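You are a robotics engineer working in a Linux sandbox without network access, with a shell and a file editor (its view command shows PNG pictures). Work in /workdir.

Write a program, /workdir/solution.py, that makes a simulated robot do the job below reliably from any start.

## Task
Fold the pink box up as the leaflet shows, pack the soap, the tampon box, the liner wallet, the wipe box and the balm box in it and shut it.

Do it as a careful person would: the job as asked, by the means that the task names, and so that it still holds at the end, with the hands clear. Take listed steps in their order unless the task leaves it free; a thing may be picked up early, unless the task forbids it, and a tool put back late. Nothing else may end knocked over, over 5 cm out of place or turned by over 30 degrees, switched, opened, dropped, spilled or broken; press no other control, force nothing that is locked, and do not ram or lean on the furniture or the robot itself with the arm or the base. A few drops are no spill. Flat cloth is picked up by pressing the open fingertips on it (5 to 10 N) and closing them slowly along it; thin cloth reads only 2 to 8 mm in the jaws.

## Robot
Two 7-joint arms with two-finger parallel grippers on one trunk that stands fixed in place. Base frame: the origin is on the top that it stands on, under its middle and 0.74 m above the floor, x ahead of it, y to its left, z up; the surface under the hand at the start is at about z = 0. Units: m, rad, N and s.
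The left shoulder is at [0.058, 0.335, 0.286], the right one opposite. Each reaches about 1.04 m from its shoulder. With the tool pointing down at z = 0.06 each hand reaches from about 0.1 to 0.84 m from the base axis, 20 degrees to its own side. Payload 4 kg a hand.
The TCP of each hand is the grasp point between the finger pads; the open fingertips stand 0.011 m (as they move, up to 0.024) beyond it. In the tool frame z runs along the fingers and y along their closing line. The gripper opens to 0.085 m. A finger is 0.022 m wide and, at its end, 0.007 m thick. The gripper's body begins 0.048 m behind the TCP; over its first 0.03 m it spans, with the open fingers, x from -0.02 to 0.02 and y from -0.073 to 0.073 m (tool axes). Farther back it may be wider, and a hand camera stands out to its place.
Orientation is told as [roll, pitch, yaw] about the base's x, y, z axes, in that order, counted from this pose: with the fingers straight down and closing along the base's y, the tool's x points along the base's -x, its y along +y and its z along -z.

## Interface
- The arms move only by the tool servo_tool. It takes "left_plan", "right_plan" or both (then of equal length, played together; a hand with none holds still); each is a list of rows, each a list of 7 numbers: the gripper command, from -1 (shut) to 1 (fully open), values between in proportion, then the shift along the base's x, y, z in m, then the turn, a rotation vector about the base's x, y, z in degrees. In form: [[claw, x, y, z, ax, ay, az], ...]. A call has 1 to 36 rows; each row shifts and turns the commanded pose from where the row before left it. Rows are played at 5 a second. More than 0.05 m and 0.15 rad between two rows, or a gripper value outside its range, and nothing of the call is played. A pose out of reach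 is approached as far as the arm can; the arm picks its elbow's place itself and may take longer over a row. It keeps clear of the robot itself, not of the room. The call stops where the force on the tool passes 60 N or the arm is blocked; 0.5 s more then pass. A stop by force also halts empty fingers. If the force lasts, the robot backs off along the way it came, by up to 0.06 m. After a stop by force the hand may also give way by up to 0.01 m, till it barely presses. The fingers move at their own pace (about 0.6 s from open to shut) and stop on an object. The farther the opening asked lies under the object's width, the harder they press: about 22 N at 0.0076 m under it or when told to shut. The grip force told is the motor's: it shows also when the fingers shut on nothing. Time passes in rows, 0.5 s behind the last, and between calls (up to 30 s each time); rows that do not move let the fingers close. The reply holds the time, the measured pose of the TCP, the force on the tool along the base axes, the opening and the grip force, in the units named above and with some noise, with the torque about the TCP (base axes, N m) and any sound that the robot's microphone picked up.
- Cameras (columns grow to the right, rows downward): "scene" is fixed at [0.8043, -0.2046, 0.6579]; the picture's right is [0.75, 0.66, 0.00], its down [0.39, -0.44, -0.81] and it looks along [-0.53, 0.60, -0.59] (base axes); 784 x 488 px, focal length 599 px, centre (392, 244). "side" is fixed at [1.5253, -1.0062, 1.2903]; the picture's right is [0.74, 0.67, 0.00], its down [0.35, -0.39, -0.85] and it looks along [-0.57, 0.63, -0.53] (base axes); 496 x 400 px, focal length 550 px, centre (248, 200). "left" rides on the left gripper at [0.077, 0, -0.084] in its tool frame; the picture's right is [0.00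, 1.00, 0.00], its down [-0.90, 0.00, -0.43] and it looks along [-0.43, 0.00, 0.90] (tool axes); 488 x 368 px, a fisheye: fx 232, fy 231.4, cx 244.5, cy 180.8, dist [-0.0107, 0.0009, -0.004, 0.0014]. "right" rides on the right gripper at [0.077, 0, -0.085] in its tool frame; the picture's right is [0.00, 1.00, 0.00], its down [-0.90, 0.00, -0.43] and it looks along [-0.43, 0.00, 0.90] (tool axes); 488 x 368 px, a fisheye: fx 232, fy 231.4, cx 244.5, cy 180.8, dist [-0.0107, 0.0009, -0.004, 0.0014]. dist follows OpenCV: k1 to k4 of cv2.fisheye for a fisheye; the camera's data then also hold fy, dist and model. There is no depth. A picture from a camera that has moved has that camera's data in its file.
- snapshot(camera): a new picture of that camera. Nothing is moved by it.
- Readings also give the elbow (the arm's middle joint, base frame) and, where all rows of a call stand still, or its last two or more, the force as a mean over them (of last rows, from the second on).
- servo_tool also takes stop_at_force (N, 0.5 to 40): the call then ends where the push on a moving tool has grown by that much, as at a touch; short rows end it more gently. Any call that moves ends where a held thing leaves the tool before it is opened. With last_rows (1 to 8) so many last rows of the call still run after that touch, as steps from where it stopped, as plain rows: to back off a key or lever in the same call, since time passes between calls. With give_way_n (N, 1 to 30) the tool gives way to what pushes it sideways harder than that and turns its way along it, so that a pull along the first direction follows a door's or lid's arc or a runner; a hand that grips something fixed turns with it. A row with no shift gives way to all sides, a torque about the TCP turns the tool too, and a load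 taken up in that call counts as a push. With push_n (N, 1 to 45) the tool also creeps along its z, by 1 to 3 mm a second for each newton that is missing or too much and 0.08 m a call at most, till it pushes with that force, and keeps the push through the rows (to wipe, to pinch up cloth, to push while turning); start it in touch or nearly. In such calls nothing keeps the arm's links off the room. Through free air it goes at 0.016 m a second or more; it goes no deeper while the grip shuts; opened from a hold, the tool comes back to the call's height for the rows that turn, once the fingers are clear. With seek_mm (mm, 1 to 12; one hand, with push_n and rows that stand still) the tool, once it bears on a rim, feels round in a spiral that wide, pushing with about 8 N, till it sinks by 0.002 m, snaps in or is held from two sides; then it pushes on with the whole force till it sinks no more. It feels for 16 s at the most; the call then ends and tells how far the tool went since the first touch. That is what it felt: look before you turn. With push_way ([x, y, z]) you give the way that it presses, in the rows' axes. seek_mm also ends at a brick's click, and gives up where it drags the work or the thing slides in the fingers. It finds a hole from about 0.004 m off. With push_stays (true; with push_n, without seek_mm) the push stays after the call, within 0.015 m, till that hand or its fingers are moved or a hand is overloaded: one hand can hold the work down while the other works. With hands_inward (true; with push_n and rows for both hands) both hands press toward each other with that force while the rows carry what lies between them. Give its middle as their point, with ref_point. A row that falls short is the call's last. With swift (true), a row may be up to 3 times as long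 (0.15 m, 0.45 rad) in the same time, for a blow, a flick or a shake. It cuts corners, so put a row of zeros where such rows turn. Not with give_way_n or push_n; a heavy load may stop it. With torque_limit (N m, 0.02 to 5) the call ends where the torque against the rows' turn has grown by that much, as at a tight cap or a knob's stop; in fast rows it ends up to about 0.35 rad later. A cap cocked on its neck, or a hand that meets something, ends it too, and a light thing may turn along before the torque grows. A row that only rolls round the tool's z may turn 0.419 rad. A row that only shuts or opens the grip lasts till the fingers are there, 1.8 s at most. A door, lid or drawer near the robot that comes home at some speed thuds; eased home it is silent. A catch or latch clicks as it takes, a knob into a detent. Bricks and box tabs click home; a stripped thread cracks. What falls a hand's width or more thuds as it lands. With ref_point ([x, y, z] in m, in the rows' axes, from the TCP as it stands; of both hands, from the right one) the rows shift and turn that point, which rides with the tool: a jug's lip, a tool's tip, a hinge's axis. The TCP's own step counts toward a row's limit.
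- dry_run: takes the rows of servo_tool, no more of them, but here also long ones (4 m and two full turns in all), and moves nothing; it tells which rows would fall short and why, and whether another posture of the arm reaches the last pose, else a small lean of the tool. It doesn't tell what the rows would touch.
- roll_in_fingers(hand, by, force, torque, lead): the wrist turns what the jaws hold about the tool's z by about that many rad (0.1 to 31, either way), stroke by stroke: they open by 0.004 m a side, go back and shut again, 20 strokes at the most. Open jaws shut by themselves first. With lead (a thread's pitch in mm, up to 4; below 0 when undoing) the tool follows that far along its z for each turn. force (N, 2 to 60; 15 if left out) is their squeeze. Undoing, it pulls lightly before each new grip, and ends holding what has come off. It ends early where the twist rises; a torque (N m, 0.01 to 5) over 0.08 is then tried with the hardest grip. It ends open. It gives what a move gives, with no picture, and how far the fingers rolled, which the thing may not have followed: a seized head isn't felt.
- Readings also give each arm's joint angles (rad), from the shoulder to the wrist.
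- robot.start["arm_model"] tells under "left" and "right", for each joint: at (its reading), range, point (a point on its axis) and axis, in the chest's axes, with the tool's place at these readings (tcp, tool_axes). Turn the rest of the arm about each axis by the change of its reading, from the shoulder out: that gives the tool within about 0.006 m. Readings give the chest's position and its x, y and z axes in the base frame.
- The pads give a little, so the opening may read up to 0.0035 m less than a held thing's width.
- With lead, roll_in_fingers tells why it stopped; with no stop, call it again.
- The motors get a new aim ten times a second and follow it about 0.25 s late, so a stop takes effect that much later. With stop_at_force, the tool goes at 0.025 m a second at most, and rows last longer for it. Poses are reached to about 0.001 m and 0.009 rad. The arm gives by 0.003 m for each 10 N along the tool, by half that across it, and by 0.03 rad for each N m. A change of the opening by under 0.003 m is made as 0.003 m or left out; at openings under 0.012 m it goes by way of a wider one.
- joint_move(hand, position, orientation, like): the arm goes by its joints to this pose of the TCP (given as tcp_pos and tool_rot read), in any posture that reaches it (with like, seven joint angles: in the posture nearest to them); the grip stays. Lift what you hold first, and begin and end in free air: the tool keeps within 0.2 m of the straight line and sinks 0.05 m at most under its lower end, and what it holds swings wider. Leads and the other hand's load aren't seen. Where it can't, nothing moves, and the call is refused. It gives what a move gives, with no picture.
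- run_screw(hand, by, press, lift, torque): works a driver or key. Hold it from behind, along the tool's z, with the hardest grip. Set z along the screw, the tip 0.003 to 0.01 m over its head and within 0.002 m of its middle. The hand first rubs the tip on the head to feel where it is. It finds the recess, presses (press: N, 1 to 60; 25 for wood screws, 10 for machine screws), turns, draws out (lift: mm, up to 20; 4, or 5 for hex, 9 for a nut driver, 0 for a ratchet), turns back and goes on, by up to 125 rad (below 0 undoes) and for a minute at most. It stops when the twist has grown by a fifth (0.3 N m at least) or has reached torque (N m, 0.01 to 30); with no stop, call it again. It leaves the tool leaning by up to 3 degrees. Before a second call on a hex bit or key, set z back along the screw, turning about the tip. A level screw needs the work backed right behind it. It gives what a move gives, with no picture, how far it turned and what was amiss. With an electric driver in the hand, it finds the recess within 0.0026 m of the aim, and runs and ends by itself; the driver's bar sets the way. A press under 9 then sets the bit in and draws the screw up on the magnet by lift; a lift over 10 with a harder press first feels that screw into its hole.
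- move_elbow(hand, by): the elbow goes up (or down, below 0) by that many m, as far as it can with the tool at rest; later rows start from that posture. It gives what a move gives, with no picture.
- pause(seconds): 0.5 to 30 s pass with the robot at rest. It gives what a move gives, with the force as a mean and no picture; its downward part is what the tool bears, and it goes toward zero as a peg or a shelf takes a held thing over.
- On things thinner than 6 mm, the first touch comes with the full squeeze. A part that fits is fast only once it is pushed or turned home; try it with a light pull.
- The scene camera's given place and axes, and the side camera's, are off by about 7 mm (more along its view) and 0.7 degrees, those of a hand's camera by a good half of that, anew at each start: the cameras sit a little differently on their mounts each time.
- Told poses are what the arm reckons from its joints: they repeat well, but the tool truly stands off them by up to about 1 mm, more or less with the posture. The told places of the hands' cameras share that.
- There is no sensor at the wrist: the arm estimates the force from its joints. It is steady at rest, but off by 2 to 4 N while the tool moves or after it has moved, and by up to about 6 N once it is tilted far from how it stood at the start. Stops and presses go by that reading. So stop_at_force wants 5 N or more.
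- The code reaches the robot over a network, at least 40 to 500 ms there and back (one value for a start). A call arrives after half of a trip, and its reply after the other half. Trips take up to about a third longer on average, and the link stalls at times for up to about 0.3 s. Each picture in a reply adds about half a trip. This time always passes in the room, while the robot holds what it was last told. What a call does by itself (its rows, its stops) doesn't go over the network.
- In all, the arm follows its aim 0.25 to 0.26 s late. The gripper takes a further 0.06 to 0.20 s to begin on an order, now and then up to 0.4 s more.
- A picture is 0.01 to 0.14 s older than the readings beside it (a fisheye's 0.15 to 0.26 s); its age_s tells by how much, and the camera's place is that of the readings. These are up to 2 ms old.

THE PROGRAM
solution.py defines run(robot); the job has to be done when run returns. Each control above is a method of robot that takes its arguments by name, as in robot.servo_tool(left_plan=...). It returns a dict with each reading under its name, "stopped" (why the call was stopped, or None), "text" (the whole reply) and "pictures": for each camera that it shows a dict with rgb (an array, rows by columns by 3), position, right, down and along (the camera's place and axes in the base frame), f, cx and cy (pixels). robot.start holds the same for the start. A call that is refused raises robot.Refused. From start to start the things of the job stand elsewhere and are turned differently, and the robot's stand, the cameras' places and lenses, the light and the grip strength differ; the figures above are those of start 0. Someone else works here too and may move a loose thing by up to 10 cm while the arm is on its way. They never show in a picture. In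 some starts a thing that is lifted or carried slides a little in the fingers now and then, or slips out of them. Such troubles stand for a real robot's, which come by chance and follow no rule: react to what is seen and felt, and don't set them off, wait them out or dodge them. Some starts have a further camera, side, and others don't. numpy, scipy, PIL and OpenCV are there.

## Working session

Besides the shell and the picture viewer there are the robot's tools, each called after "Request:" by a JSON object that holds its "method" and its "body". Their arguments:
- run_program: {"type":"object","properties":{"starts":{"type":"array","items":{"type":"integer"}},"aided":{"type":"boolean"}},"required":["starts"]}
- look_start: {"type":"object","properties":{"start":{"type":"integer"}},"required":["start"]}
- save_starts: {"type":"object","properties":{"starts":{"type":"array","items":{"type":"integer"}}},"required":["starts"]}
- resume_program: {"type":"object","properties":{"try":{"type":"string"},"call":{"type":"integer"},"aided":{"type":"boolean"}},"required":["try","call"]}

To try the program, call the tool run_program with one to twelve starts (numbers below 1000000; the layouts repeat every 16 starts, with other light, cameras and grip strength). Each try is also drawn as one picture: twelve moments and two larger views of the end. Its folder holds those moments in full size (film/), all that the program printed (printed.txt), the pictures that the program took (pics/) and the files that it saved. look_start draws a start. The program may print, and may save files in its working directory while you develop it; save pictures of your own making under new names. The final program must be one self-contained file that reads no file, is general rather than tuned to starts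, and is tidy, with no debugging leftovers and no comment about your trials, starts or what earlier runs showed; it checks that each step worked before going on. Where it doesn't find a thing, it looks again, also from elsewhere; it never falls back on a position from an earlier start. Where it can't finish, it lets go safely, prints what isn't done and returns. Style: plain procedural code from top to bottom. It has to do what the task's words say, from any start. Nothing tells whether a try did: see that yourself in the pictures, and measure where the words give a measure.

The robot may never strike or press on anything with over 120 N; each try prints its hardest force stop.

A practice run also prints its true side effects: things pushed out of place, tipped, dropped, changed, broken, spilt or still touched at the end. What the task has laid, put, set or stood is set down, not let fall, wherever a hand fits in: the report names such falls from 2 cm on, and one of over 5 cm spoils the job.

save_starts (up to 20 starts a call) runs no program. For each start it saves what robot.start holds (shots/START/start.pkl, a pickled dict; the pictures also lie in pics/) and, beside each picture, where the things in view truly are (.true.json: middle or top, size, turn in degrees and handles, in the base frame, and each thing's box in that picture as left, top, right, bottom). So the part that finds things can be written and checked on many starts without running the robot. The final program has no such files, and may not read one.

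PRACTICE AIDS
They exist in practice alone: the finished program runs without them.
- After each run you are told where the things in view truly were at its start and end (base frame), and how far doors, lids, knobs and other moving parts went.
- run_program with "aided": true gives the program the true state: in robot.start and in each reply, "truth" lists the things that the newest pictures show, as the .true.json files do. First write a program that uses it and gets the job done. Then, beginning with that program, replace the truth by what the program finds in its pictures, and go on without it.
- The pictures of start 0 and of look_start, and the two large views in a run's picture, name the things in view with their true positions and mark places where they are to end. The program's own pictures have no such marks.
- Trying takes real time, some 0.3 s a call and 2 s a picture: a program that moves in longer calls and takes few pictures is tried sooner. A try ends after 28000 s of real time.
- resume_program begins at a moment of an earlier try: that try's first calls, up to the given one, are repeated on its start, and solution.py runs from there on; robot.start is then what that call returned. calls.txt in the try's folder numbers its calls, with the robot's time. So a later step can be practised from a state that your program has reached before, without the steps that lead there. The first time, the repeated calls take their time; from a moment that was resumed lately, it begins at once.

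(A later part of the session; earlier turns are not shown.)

View /tmp/m0.png

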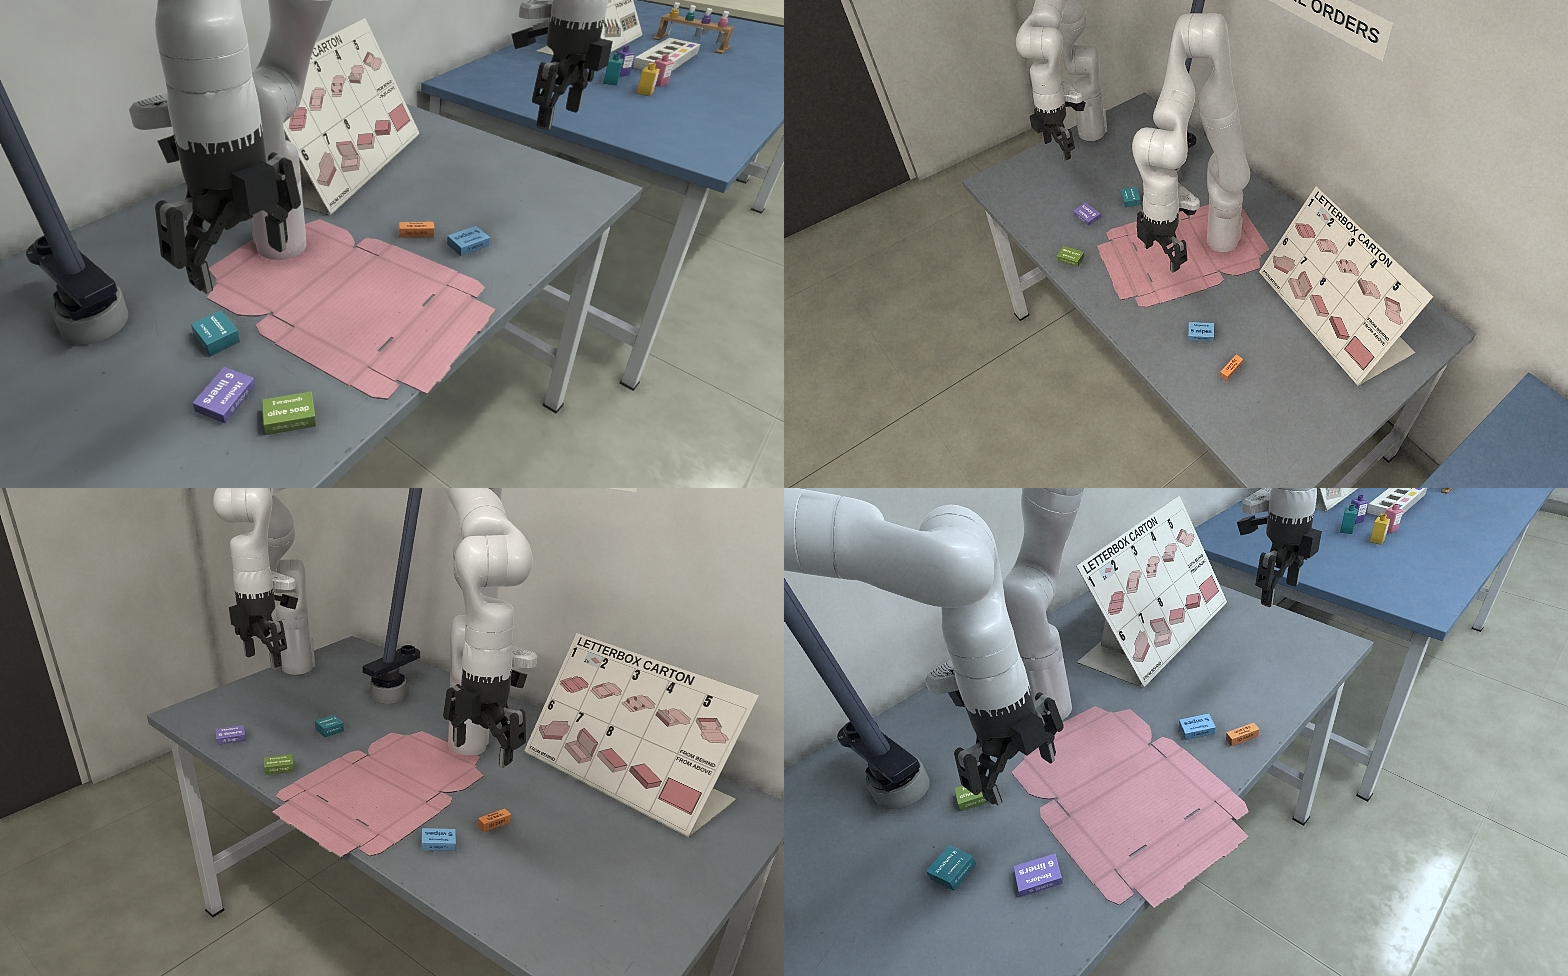

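View /tmp/m1.png

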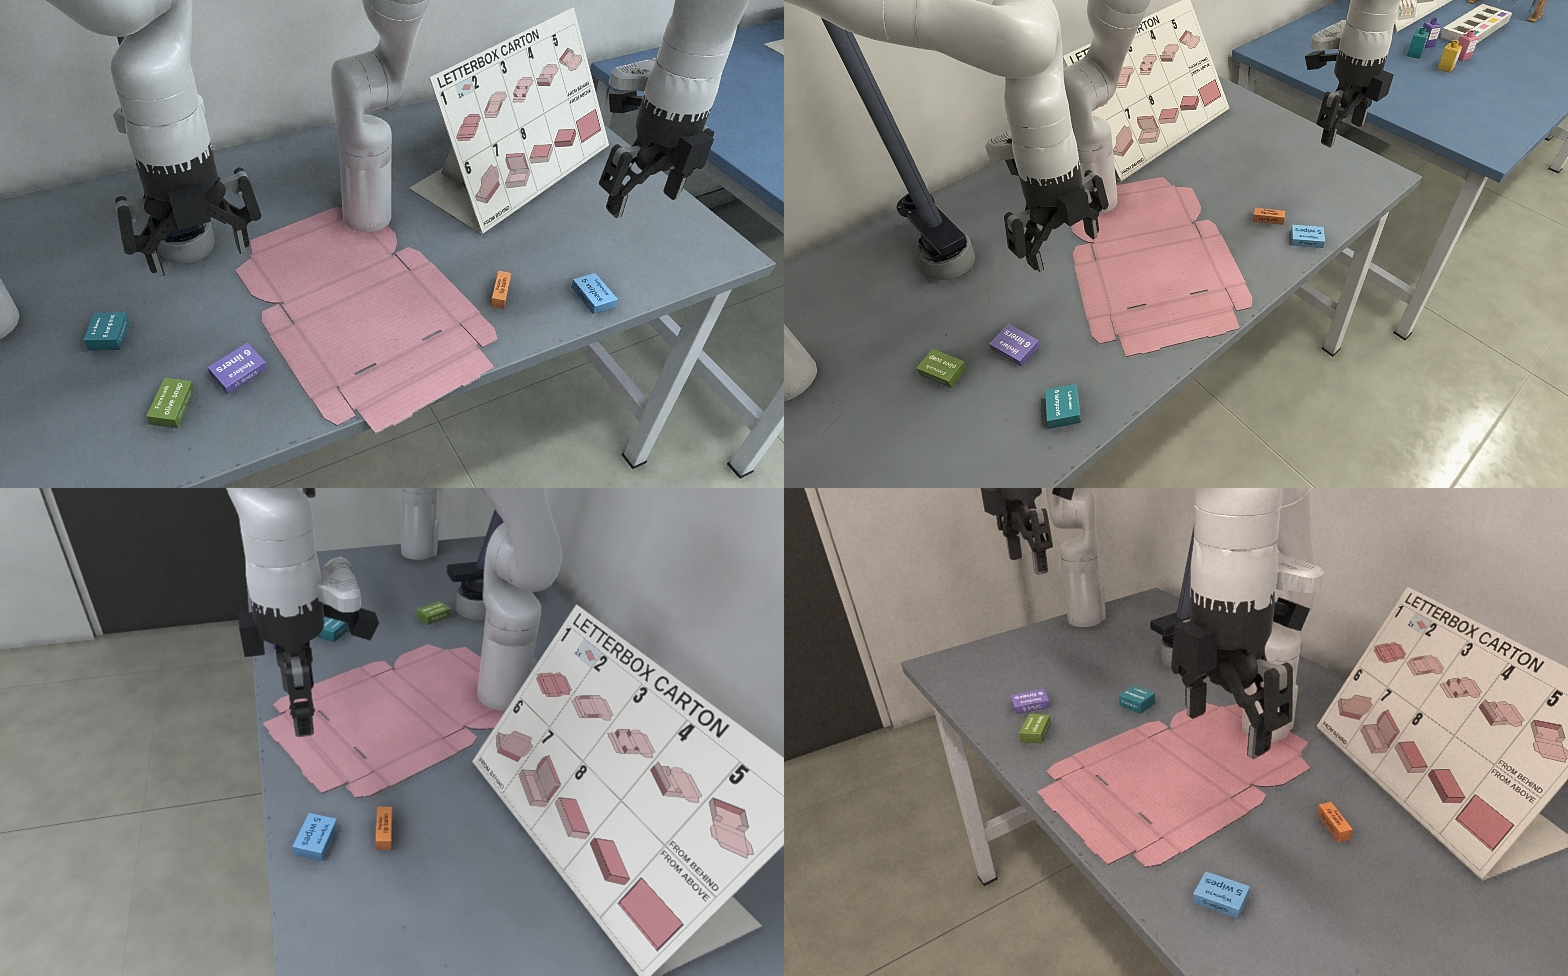

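View /tmp/m2.png

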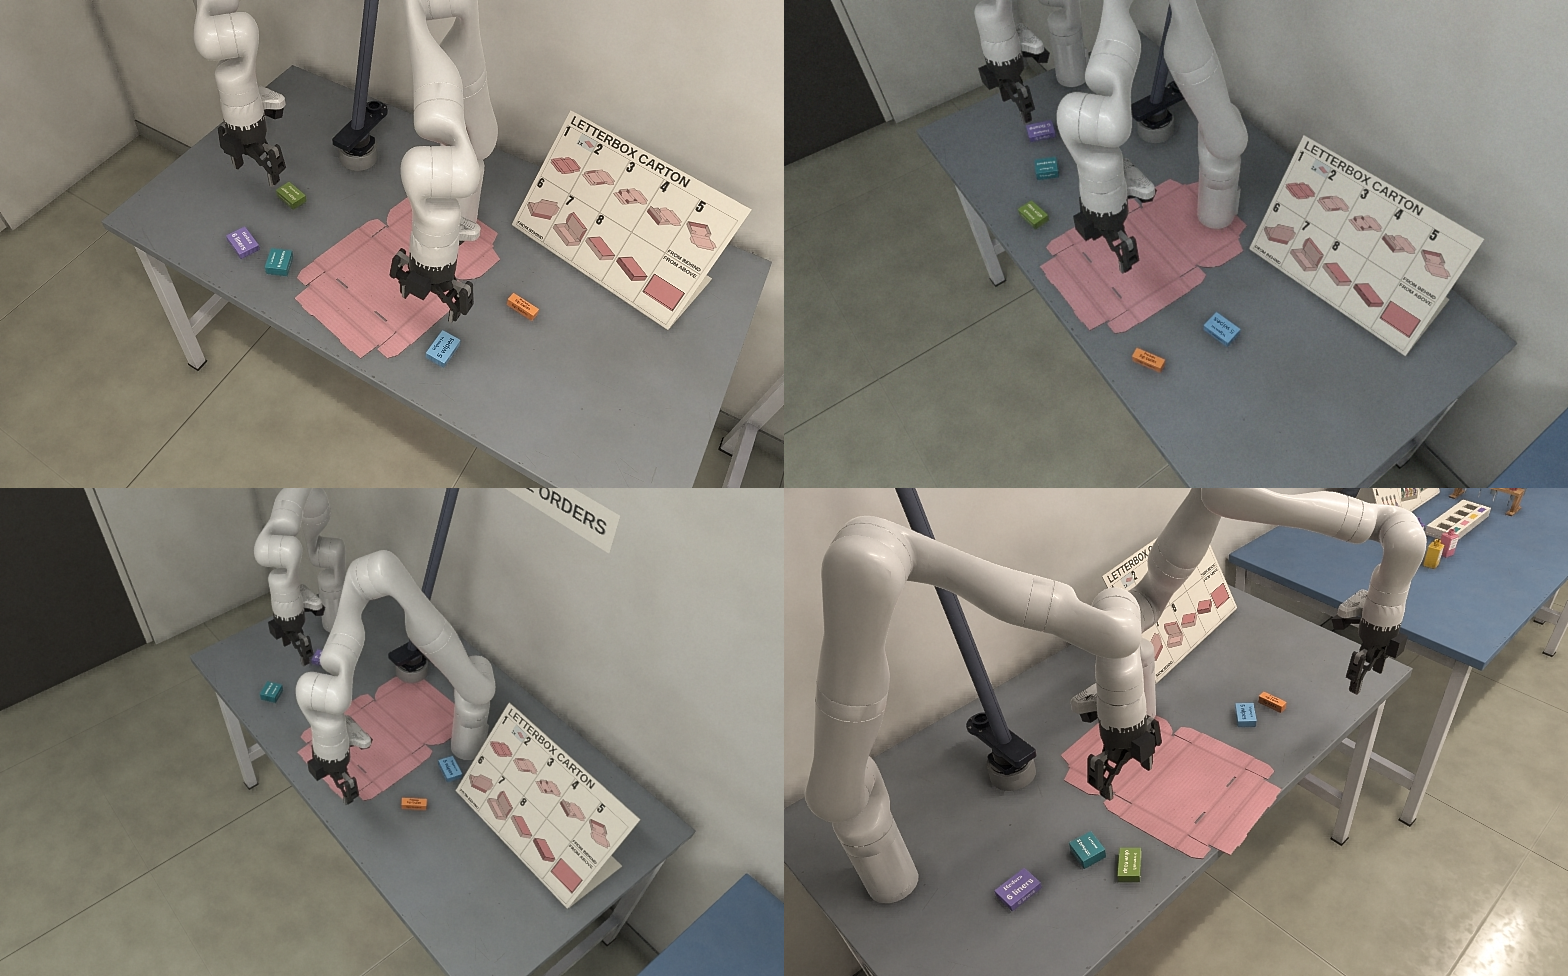

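View /tmp/m3.png

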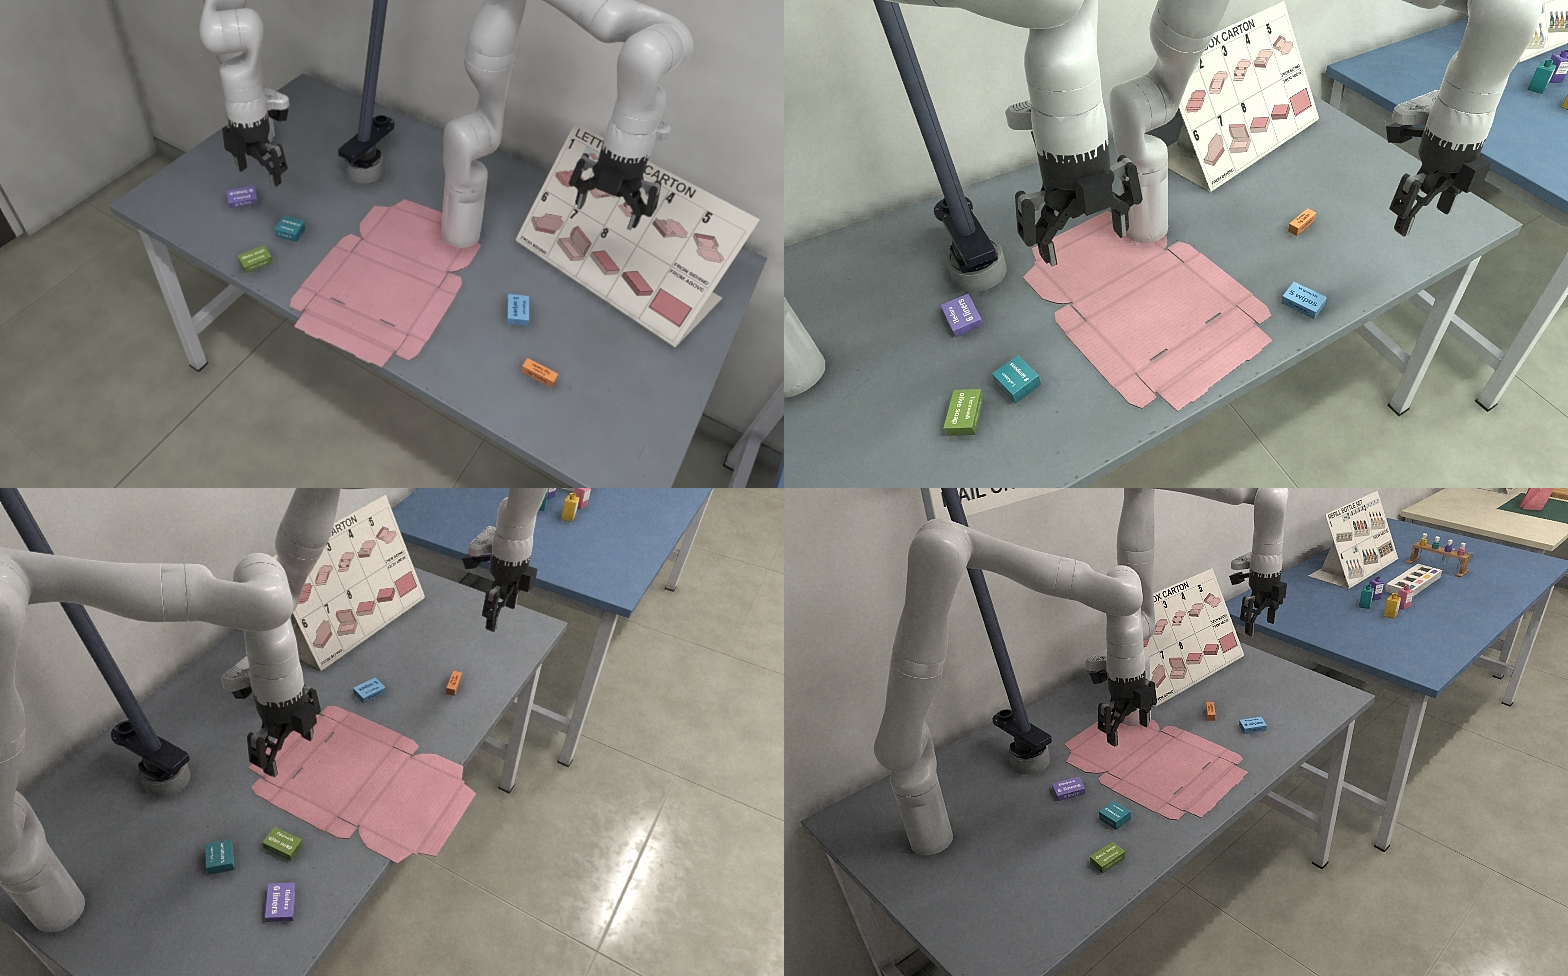

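```bash
cd /workdir; python3 -c "import mujoco; print(mujoco.__version__)"; python3 -c "
import importlib.metadata as m
print(sorted((d.metadata['Name'],d.version) for d in m.distributions()))"; cat shots/14/pics/000_scene.true.json; echo; grep -o '{"name": "box folding[^}]*}' shots/12/pics/*.true.json
```

```text
3.10.0
[('PyOpenGL', '3.1.10'), ('absl-py', '2.2.2'), ('etils', '1.12.0'), ('fsspec', '2024.12.0'), ('glfw', '2.10.0'), ('importlib_resources', '6.4.4'), ('mujoco', '3.10.0'), ('numpy', '2.3.5'), ('opencv-python-headless', '4.12.0.88'), ('pillow', '12.3.0'), ('scipy', '1.16.1'), ('typing_extensions', '4.15.0'), ('zipp', '3.21.0')]
{"time_s": 0.0, "things": [{"name": "pink box", "centre": [0.294, 0.231, 0.002], "size": [0.223, 0.148, 0.003], "yaw": -88.0, "tilt": 0, "foot_top_z": [0.0, 0.003], "box": [281, 235, 393, 329]}, {"name": "soap", "centre": [0.322, 0.003, 0.011], "size": [0.066, 0.042, 0.022], "yaw": 6.0, "tilt": 0, "foot_top_z": [0.0, 0.022], "box": [262, 339, 303, 373]}, {"name": "pink box inside", "top": [0.296, 0.231, 0.003], "size": [0.196, 0.111], "yaw": -88.0}, {"name": "tampon box", "centre": [0.239, -0.088, 0.013], "size": [0.056, 0.05, 0.026], "yaw": 135.0, "tilt": 0, "foot_top_z": [0.0, 0.026], "box": [205, 351, 235, 387]}, {"name": "liner wallet", "centre": [0.399, -0.097, 0.009], "size": [0.07, 0.05, 0.018], "yaw": -55.0, "tilt": 0, "foot_top_z": [0.0, 0.018], "box": [265, 395, 295, 434]}, {"name": "wipe box", "centre": [0.218, 0.465, 0.01], "size": [0.066, 0.044, 0.02], "yaw": -112.0, "tilt": 0, "foot_top_z": [0.0, 0.02], "box": [353, 190, 385, 216]}, {"name": "balm box", "centre": [0.38, 0.6, 0.011], "size": [0.066, 0.022, 0.022], "yaw": 104.0, "tilt": 0, "foot_top_z": [0.0, 0.022], "box": [446, 183, 462, 208]}, {"name": "pink box right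 back ear", "centre": [0.395, 0.1, 0.002], "handles": [[0.414, 0.105, 0.002]], "moves": "turns", "axis": [0.03, -1.0, 0.0], "pivot": [0.37, 0.098, 0.002], "now": 0.0, "shut_open": [90.0, 0.0], "box": [325, 329, 357, 351]}, {"name": "pink box right side", "centre": [0.299, 0.097, 0.002], "moves": "turns", "axis": [-1.0, -0.03, 0.0], "pivot": [0.298, 0.119, 0.002], "now": 0.0, "shut_open": [90.0, 0.0], "box": [269, 300, 337, 344]}, {"name": "pink box right lid wing", "centre": [0.489, 0.113, 0.002], "handles": [[0.5, 0.101, 0.002]], "moves": "turns", "axis": [-1.0, -0.03, 0.0], "pivot": [0.486, 0.13, 0.002], "now": 0.0, "shut_open": [90.0, 0.0], "box": [359, 338, 413, 376]}, {"name": "pink box left lid wing", "centre": [0.481, 0.361, 0.002], "handles": [[0.491, 0.373, 0.002]], "moves": "turns", "axis": [1.0, 0.03, 0.0], "pivot": [0.479, 0.344, 0.002], "now": 0.0, "shut_open": [90.0, 0.0], "box": [412, 266, 463, 292]}, {"name": "pink box left back ear", "centre": [0.386, 0.368, 0.002], "handles": [[0.405, 0.359, 0.002]], "moves": "turns", "axis": [0.03, -1.0, 0.0], "pivot": [0.36, 0.368, 0.002], "now": 0.0, "shut_open": [90.0, 0.0], "box": [393, 247, 419, 268]}, {"name": "pink box right front ear", "centre": [0.2, 0.093, 0.002], "handles": [[0.177, 0.097, 0.002]], "moves": "turns", "axis": [-0.03, 1.0, 0.0], "pivot": [0.228, 0.094, 0.002], "now": -0.0, "shut_open": [90.0, 0.0], "box": [251, 290, 281, 314]}, {"name": "pink box back wall", "centre": [0.391, 0.234, 0.002], "moves": "turns", "axis": [0.03, -1.0, 0.0], "pivot": [0.368, 0.233, 0.002], "now": -0.0, "shut_open": [90.0, 0.0], "box": [338, 260, 411, 338]}, {"name": "pink box lid", "centre": [0.482, 0.237, 0.002], "moves": "turns", "axis": [0.03, -1.0, 0.0], "pivot": [0.413, 0.235, 0.002], "now": -0.0, "shut_open": [90.0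, 0.0], "box": [358, 269, 464, 367]}, {"name": "pink box left side", "centre": [0.29, 0.365, 0.002], "moves": "turns", "axis": [1.0, 0.03, 0.0], "pivot": [0.291, 0.342, 0.002], "now": 0.0, "shut_open": [90.0, 0.0], "box": [340, 224, 402, 259]}]}
shots/12/pics/000_left.true.json:{"name": "box folding leaflet", "centre": [-0.044, 0.673, 0.133], "size": [0.42, 0.193, 0.265], "yaw": 78.0, "tilt": 0, "foot_top_z": [0.0, 0.265], "box": [21, -41, 499, 126]}
shots/12/pics/000_right.true.json:{"name": "box folding leaflet", "centre": [-0.044, 0.673, 0.133], "size": [0.42, 0.193, 0.265], "yaw": 78.0, "tilt": 0, "foot_top_z": [0.0, 0.265]}
shots/12/pics/000_scene.true.json:{"name": "box folding leaflet", "centre": [-0.044, 0.673, 0.133], "size": [0.42, 0.193, 0.265], "yaw": 78.0, "tilt": 0, "foot_top_z": [0.0, 0.265], "box": [516, 123, 760, 348]}
shots/12/pics/000_side.true.json:{"name": "box folding leaflet", "centre": [-0.044, 0.673, 0.133], "size": [0.42, 0.193, 0.265], "yaw": 78.0, "tilt": 0, "foot_top_z": [0.0, 0.265], "box": [124, 39, 219, 162]}
```

```bash
mkdir -p /workdir/dev && cd /workdir && cat > solution.py <<'EOF'
import numpy as np, json
from scipy.spatial.transform import Rotation as Rot
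R0=np.diag([-1.,1,-1])
def run(robot):
    st=robot.start
    print(json.dumps(st.get('truth')))
    yaw=np.radians(78-90)
    n=np.array([np.cos(yaw),np.sin(yaw),0]); t=np.array([-np.sin(yaw),np.cos(yaw),0]); z=np.array([0,0,1.])
    c=np.array([-0.044,0.673,0.133])+n*0.03
    lean=np.radians(27)
    N=n*np.cos(lean)+z*np.sin(lean); U=-n*np.sin(lean)+z*np.cos(lean)
    Ct=np.array([[0,1,0],[-0.9028,0,-0.43],[-0.43,0,0.9028]]).T
    for (a,b,d) in [(0,0,0.25),(-0.14,0.05,0.13),(-0.04,0.05,0.13),(0.05,0.05,0.13),(0.14,0.05,0.13),(0.1,-0.04,0.135),(-0.03,-0.04,0.135),(-0.13,-0.04,0.135)]:
        cp=c+t*a+U*b+N*d
        # camera above the gripper
        Cw=np.array([t,-U,-N]).T
        R=Cw@Ct.T
        p=cp-R@np.array([0.077,0,-0.084])
        rpy=Rot.from_matrix(R@R0.T).as_euler('xyz')
        try:
            r=robot.joint_move(hand='left',position=p.tolist(),orientation=rpy.tolist())
            print(p,rpy,r['stopped'],r['left_tcp_pos'],r['left_tool_rot'],r['left_joint angles'],r['time_s'],list(r['pictures']))
            r=robot.snapshot(camera='left')
            print(r['text'],list(r.keys()))
        except robot.Refused as e:
            print('refused',p,rpy,e)
EOF
```

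```text
(no output)
```

Request:
{"method": "run_program", "body": {"starts": [12], "aided": true}}

```text
start 12: the program ran to its end; ended at 21 s after 16 calls; force stops 0; side effects: none; picture: runs/002_start12/film.png
truly, at the start (base frame, m): pink box middle [0.316, 0.271, 0.002], turned 96.0 degrees; soap middle [0.404, -0.011, 0.011], turned -25.0 degrees; pink box inside top [0.314, 0.271, 0.003], turned 96.0 degrees; tampon box middle [0.284, -0.009, 0.013], turned -76.0 degrees; liner wallet middle [0.263, -0.187, 0.009], turned -40.0 degrees; wipe box middle [0.194, 0.551, 0.01], turned 27.0 degrees; balm box middle [0.312, 0.659, 0.011], turned -89.0 degrees; pink box left side middle [0.33, 0.138, 0.002], turned to 0.0 degrees (shut 90.0, open 0.0); pink box left front ear middle [0.428, 0.148, 0.002], turned to -0.0 degrees (shut 90.0, open 0.0); pink box left back ear middle [0.234, 0.128, 0.002], turned to 0.0 degrees (shut 90.0, open 0.0); box folding leaflet middle [-0.044, 0.673, 0.133], turned 78.0 degrees; pink box left lid wing middle [0.139, 0.128, 0.002], turned to 0.0 degrees (shut 90.0, open 0.0); pink box front wall middle [0.412, 0.281, 0.002], turned to -0.0 degrees (shut 90.0, open 0.0); pink box wall top middle [0.438, 0.284, 0.002], turned to -0.0 degrees (shut 90.0, open 0.0); pink box inner wall middle [0.463, 0.287, 0.002], turned to -0.0 degrees (shut 90.0, open 0.0); pink box back wall middle [0.219, 0.261, 0.002], turned to -0.0 degrees (shut 90.0, open 0.0)
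truly, at the end (base frame, m): pink box middle [0.316, 0.271, 0.002], turned 96.0 degrees; soap middle [0.404, -0.011, 0.011], turned -25.0 degrees; pink box inside top [0.314, 0.271, 0.003], turned 96.0 degrees; tampon box middle [0.284, -0.009, 0.013], turned -76.0 degrees; liner wallet middle [0.263, -0.187, 0.009], turned -40.0 degrees; wipe box middle [0.194, 0.551, 0.01], turned 27.0 degrees; balm box middle [0.312, 0.659, 0.011], turned -89.0 degrees; box folding leaflet middle [-0.044, 0.673, 0.133], turned 78.0 degrees; pink box right lid wing middle [0.113, 0.374, 0.002], turned to 0.0 degrees (shut 90.0, open 0.0); pink box right back ear middle [0.206, 0.394, 0.002], turned to 0.0 degrees (shut 90.0, open 0.0); pink box left side middle [0.33, 0.138, 0.002], turned to 0.0 degrees (shut 90.0, open 0.0); pink box left front ear middle [0.428, 0.148, 0.002], turned to -0.0 degrees (shut 90.0, open 0.0); pink box lid flap middle [0.042, 0.242, 0.002], turned to 0.0 degrees (shut 90.0, open 0.0); pink box lid middle [0.128, 0.251, 0.002], turned to -0.0 degrees (shut 90.0, open 0.0); pink box left back ear middle [0.234, 0.128, 0.002], turned to 0.0 degrees (shut 90.0, open 0.0); pink box right side middle [0.302, 0.404, 0.002], turned to 0.0 degrees (shut 90.0, open 0.0)
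truly, parts that move: pink box left side turns from 90 (shut) to 0 (open) degrees: 0 at the start, 0 to 0 on the way, 0 at the end; pink box left front ear turns from 90 (shut) to 0 (open) degrees: -0 at the start, -0 to -0 on the way, -0 at the end; pink box left back ear turns from 90 (shut) to 0 (open) degrees: 0 at the start, 0 to 0 on the way, 0 at the end; pink box left lid wing turns from 90 (shut) to 0 (open) degrees: 0 at the start, 0 to 0 on the way, 0 at the end; pink box front wall turns from 90 (shut) to 0 (open) degrees: -0 at the start, -0 to -0 on the way, -0 at the end; pink box wall top turns from 90 (shut) to 0 (open) degrees: -0 at the start, -0 to -0 on the way, -0 at the end; pink box inner wall turns from 90 (shut) to 0 (open) degrees: -0 at the start, -0 to -0 on the way, -0 at the end; pink box back wall turns from 90 (shut) to 0 (open) degrees: -0 at the start, -0 to -0 on the way, -0 at the end
t": [0.434, 0.284, 0.002], "now": -0.0, "shut_open": [90.0, 0.0]}, {"name": "pink box inner wall", "centre": [0.463, 0.287, 0.002], "handles": [[0.477, 0.288, 0.002]], "moves": "turns", "axis": [0.1, -0.99, 0.0], "pivot": [0.441, 0.284, 0.002], "now": -0.0, "shut_open": [90.0, 0.0]}, {"name": "pink box back wall", "centre": [0.219, 0.261, 0.002], "moves": "turns", "axis": [-0.1, 0.99, 0.0], "pivot": [0.242, 0.263, 0.002], "now": -0.0, "shut_open": [90.0, 0.0]}]
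[0.12310872 0.63747994 0.16728184] [-3.33066907e-15  1.54406263e+00 -2.09439510e-01] None [0.1236, 0.6376, 0.1677] [0.082, 1.548, -0.129] [-0.051, 1.281, 0.822, 1.862, 0.389, 1.283, -2.393] 3.9 []
taken ['stopped', 'text', 'taken', 'truth', 'pictures']
[-0.03278671  0.52748886  0.15735331] [-3.33066907e-15  1.54406263e+00 -2.09439510e-01] None [-0.0329, 0.5266, 0.1579] [-0.124, 1.545, -0.335] [0.154, 1.504, 0.918, 2.45, 0.106, 0.674, -2.3] 7.2 []
taken ['stopped', 'text', 'taken', 'truth', 'pictures']
[-0.01199554  0.62530362  0.15735331] [-3.33066907e-15  1.54406263e+00 -2.09439510e-01] None [-0.0121, 0.6265, 0.1573] [0.033, 1.546, -0.176] [-0.023, 1.532, 1.08, 2.218, 0.178, 0.731, -2.176] 9.2 []
taken ['stopped', 'text', 'taken', 'truth', 'pictures']
[0.00671652 0.7133369  0.15735331] [-3.33066907e-15  1.54406263e+00 -2.09439510e-01] None [0.0067, 0.7134, 0.1578] [-0.037, 1.546, -0.241] [-0.194, 1.511, 1.117, 1.969, 0.267, 0.841, -2.152] 11.3 []
taken ['stopped', 'text', 'taken', 'truth', 'pictures']
[0.02542857 0.80137019 0.15735331] [-3.33066907e-15  1.54406263e+00 -2.09439510e-01] None [0.0248, 0.801, 0.1578] [-0.061, 1.546, -0.266] [-0.405, 1.429, 1.014, 1.681, 0.461, 1.018, -2.229] 13.6 []
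taken ['stopped', 'text', 'taken', 'truth', 'pictures']
[0.06143605 0.75282293 0.07943267] [-3.33066907e-15  1.54406263e+00 -2.09439510e-01] None [0.0611, 0.7522, 0.0797] [-0.044, 1.544, -0.257] [-0.297, 1.566, 0.92, 1.658, 0.321, 1.077, -2.307] 15.6 []
taken ['stopped', 'text', 'taken', 'truth', 'pictures']
[0.03440753 0.62566375 0.07943267] [-3.33066907e-15  1.54406263e+00 -2.09439510e-01] None [0.0342, 0.6254, 0.0795] [0.003, 1.546, -0.206] [-0.023, 1.602, 0.888, 2.007, 0.129, 0.923, -2.321] 18.0 []
taken ['stopped', 'text', 'taken', 'truth', 'pictures']
[0.01361637 0.52784899 0.07943267] [-3.33066907e-15  1.54406263e+00 -2.09439510e-01] None [0.0139, 0.5273, 0.0794] [-0.188, 1.541, -0.399] [0.176, 1.592, 0.759, 2.21, -0.014, 0.871, -2.368] 20.0 []
taken ['stopped', 'text', 'taken', 'truth', 'pictures']
```

```bash
cd /workdir; ls -R runs/002_start12; cat runs/002_start12/calls.txt | cut -c1-200 | head -5; cat > dev/mont.py <<'EOF'
import sys
from PIL import Image
out=sys.argv[1]; cols=int(sys.argv[2]); sc=float(sys.argv[3]); fs=sys.argv[4:]
ims=[Image.open(f).convert('RGB') for f in fs]
ims=[i.resize((int(i.width*sc),int(i.height*sc)),Image.LANCZOS) for i in ims]
w=max(i.width for i in ims);h=max(i.height for i in ims)
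W=Image.new('RGB',(w*cols,h*((len(ims)+cols-1)//cols)))
for j,i in enumerate(ims): W.paste(i,((j%cols)*w,(j//cols)*h))
W.save(out)
EOF
f=($(ls runs/002_start12/pics/*left.png)); python3 dev/mont.py /tmp/a.png 2 1.7 ${f[@]:1:4};  python3 dev/mont.py /tmp/b.png 2 1.7 ${f[@]:5:4}
```

```text
runs/002_start12:
calls.txt
film
film.png
pics
printed.txt
solution.py

runs/002_start12/film:
00_0s.png
01_0s.png
02_7s.png
03_7s.png
04_7s.png
05_14s.png
06_14s.png
07_20s.png
08_20s.png
09_20s.png
10_21s.png
11_21s.png

runs/002_start12/pics:
000_left.json
000_left.png
000_right.json
000_right.png
000_scene.json
000_scene.png
000_side.json
000_side.png
002_left.json
002_left.png
005_left.json
005_left.png
007_left.json
007_left.png
009_left.json
009_left.png
012_left.json
012_left.png
014_left.json
014_left.png
016_left.json
016_left.png
019_left.json
019_left.png
1 3.9 s joint_move
2 4.2 s snapshot
3 7.2 s joint_move
4 7.5 s snapshot
5 9.2 s joint_move
```

View /tmp/a.png

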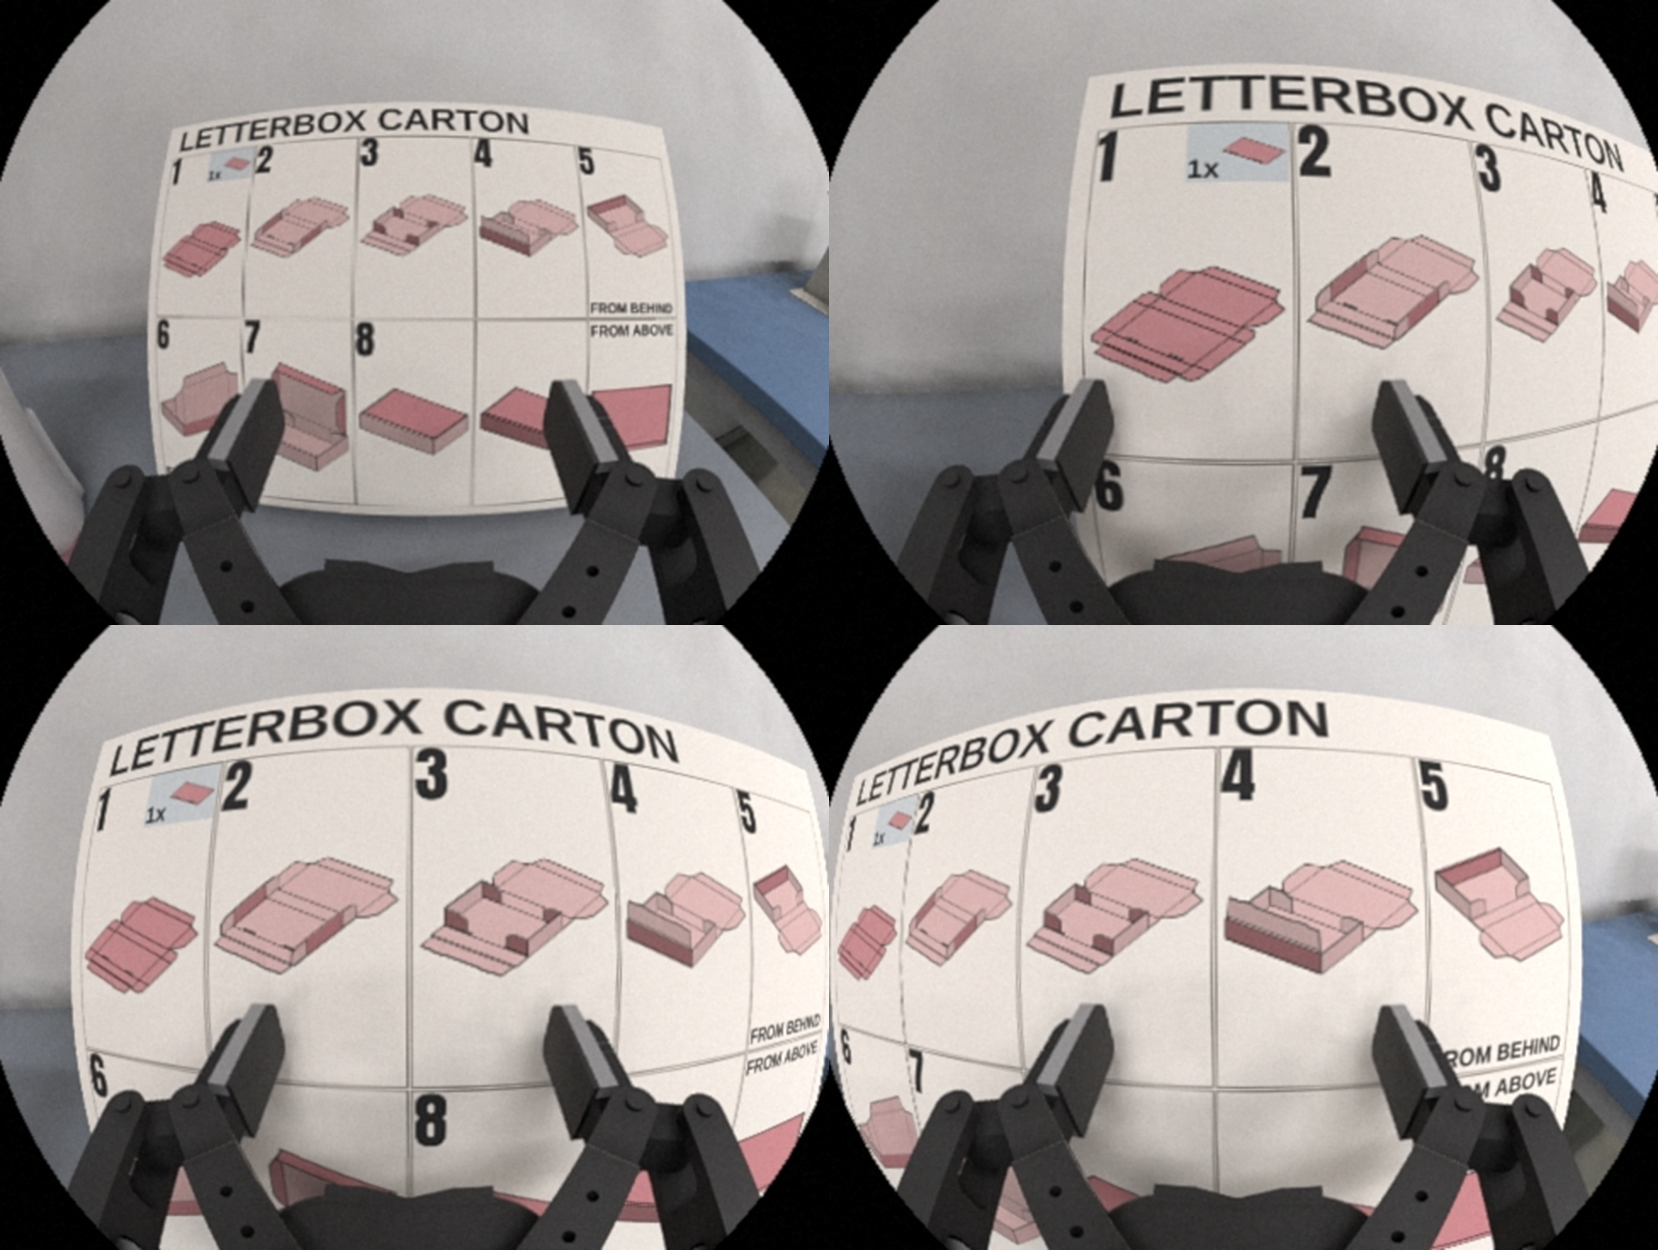

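View /tmp/b.png

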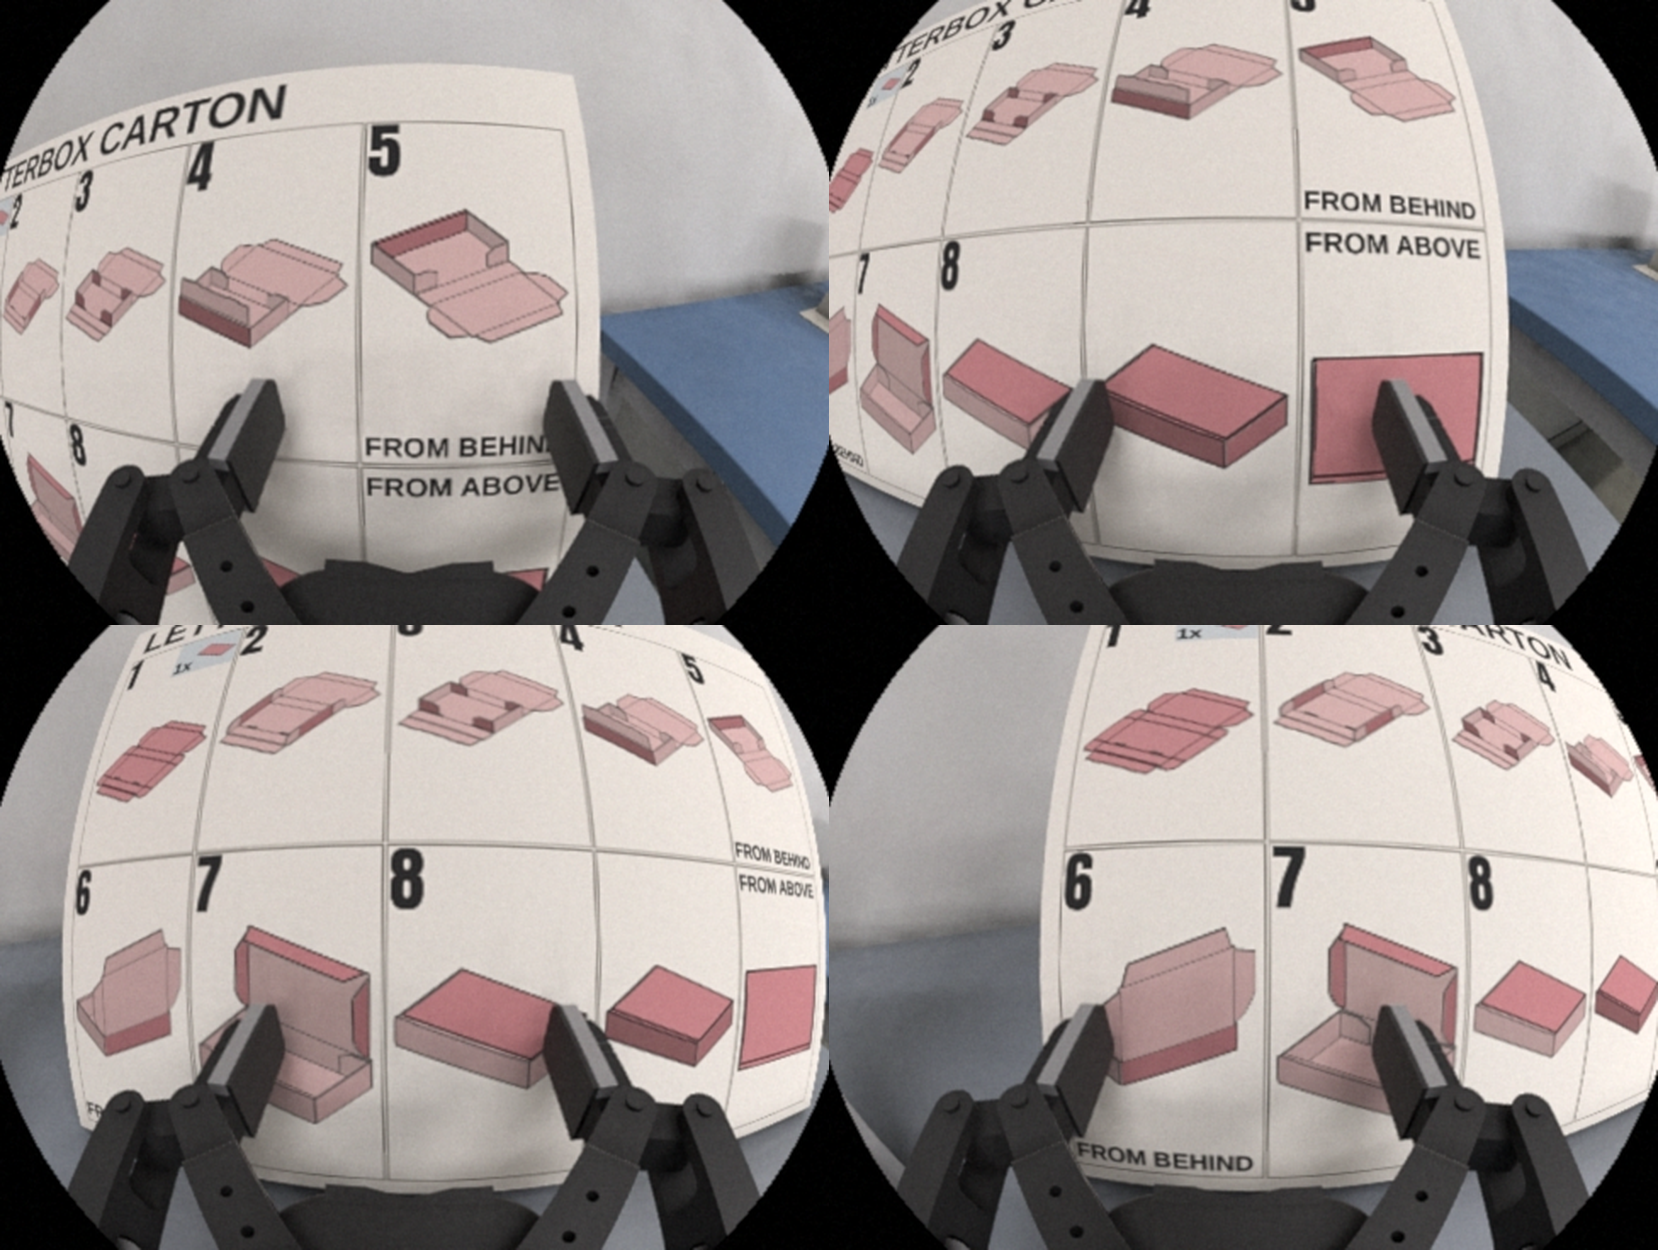

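```bash
cd /workdir && cat > solution.py <<'EOF'
import numpy as np, json
from scipy.spatial.transform import Rotation as Rot
R0=np.diag([-1.,1,-1])
Ct=np.array([[0,1,0],[-0.9028,0,-0.43],[-0.43,0,0.9028]]).T
def jm(robot,h,p,R):
    rpy=Rot.from_matrix(R@R0.T).as_euler('xyz')
    try:
        r=robot.joint_move(hand=h,position=list(map(float,p)),orientation=rpy.tolist())
        print(h,r['stopped'],r[h+'_tcp_pos'],r[h+'_tool_rot'],r[h+'_joint angles'],r['time_s'])
        return r
    except robot.Refused as e:
        print('refused',p,rpy,e)
def look(robot,h,cp,al,right):
    al=np.array(al,float);al/=np.linalg.norm(al);right=np.array(right,float)
    Cw=np.array([right,np.cross(al,right),al]).T
    R=Cw@Ct.T
    jm(robot,h,np.array(cp)-R@np.array([0.077,0,-0.084]),R)
    r=robot.snapshot(camera=h)
    return r
def run(robot):
    T={}
    for cp in [(0.34,0.23,0.33),(0.2,0.15,0.17),(0.2,0.31,0.17),(0.37,0.15,0.17),(0.37,0.31,0.17),(0.54,0.15,0.17),(0.54,0.31,0.17)]:
        if cp[2]>0.3: jm(robot,'right',[0.35,-0.25,0.3],R0)
        r=look(robot,'left',cp,[0,0,-1],[0,1,0])
        for t in r['truth']: T[t['name']]=t
    json.dump(T,open('T.json','w'))
    # gripper pictures
    jm(robot,'left',[0.4,0.3,0.2],Rot.from_euler('z',90,degrees=True).as_matrix().T@R0)
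    look(robot,'right',[0.4,0.12,0.25],[0,1,0],[1,0,0])
    for g in [0,-1]:
        r=robot.servo_tool(left_plan=[[g,0,0,0,0,0,0]]*3); print(r['text'],list(r['pictures']))
        robot.snapshot(camera='right')
    jm(robot,'left',[0.4,0.3,0.2],R0)
    robot.snapshot(camera='right')
    look(robot,'right',[0.4,0.0,0.35],[0,1,0],[1,0,0])
    jm(robot,'left',[0.4,0.3,0.2],Rot.from_euler('z',90,degrees=True).as_matrix().T@R0)
    robot.snapshot(camera='right')
    jm(robot,'left',[0.4,0.3,0.2],Rot.from_euler('z',90,degrees=True).as_matrix()@R0)
    robot.snapshot(camera='right')
EOF
```

```text
(no output)
```

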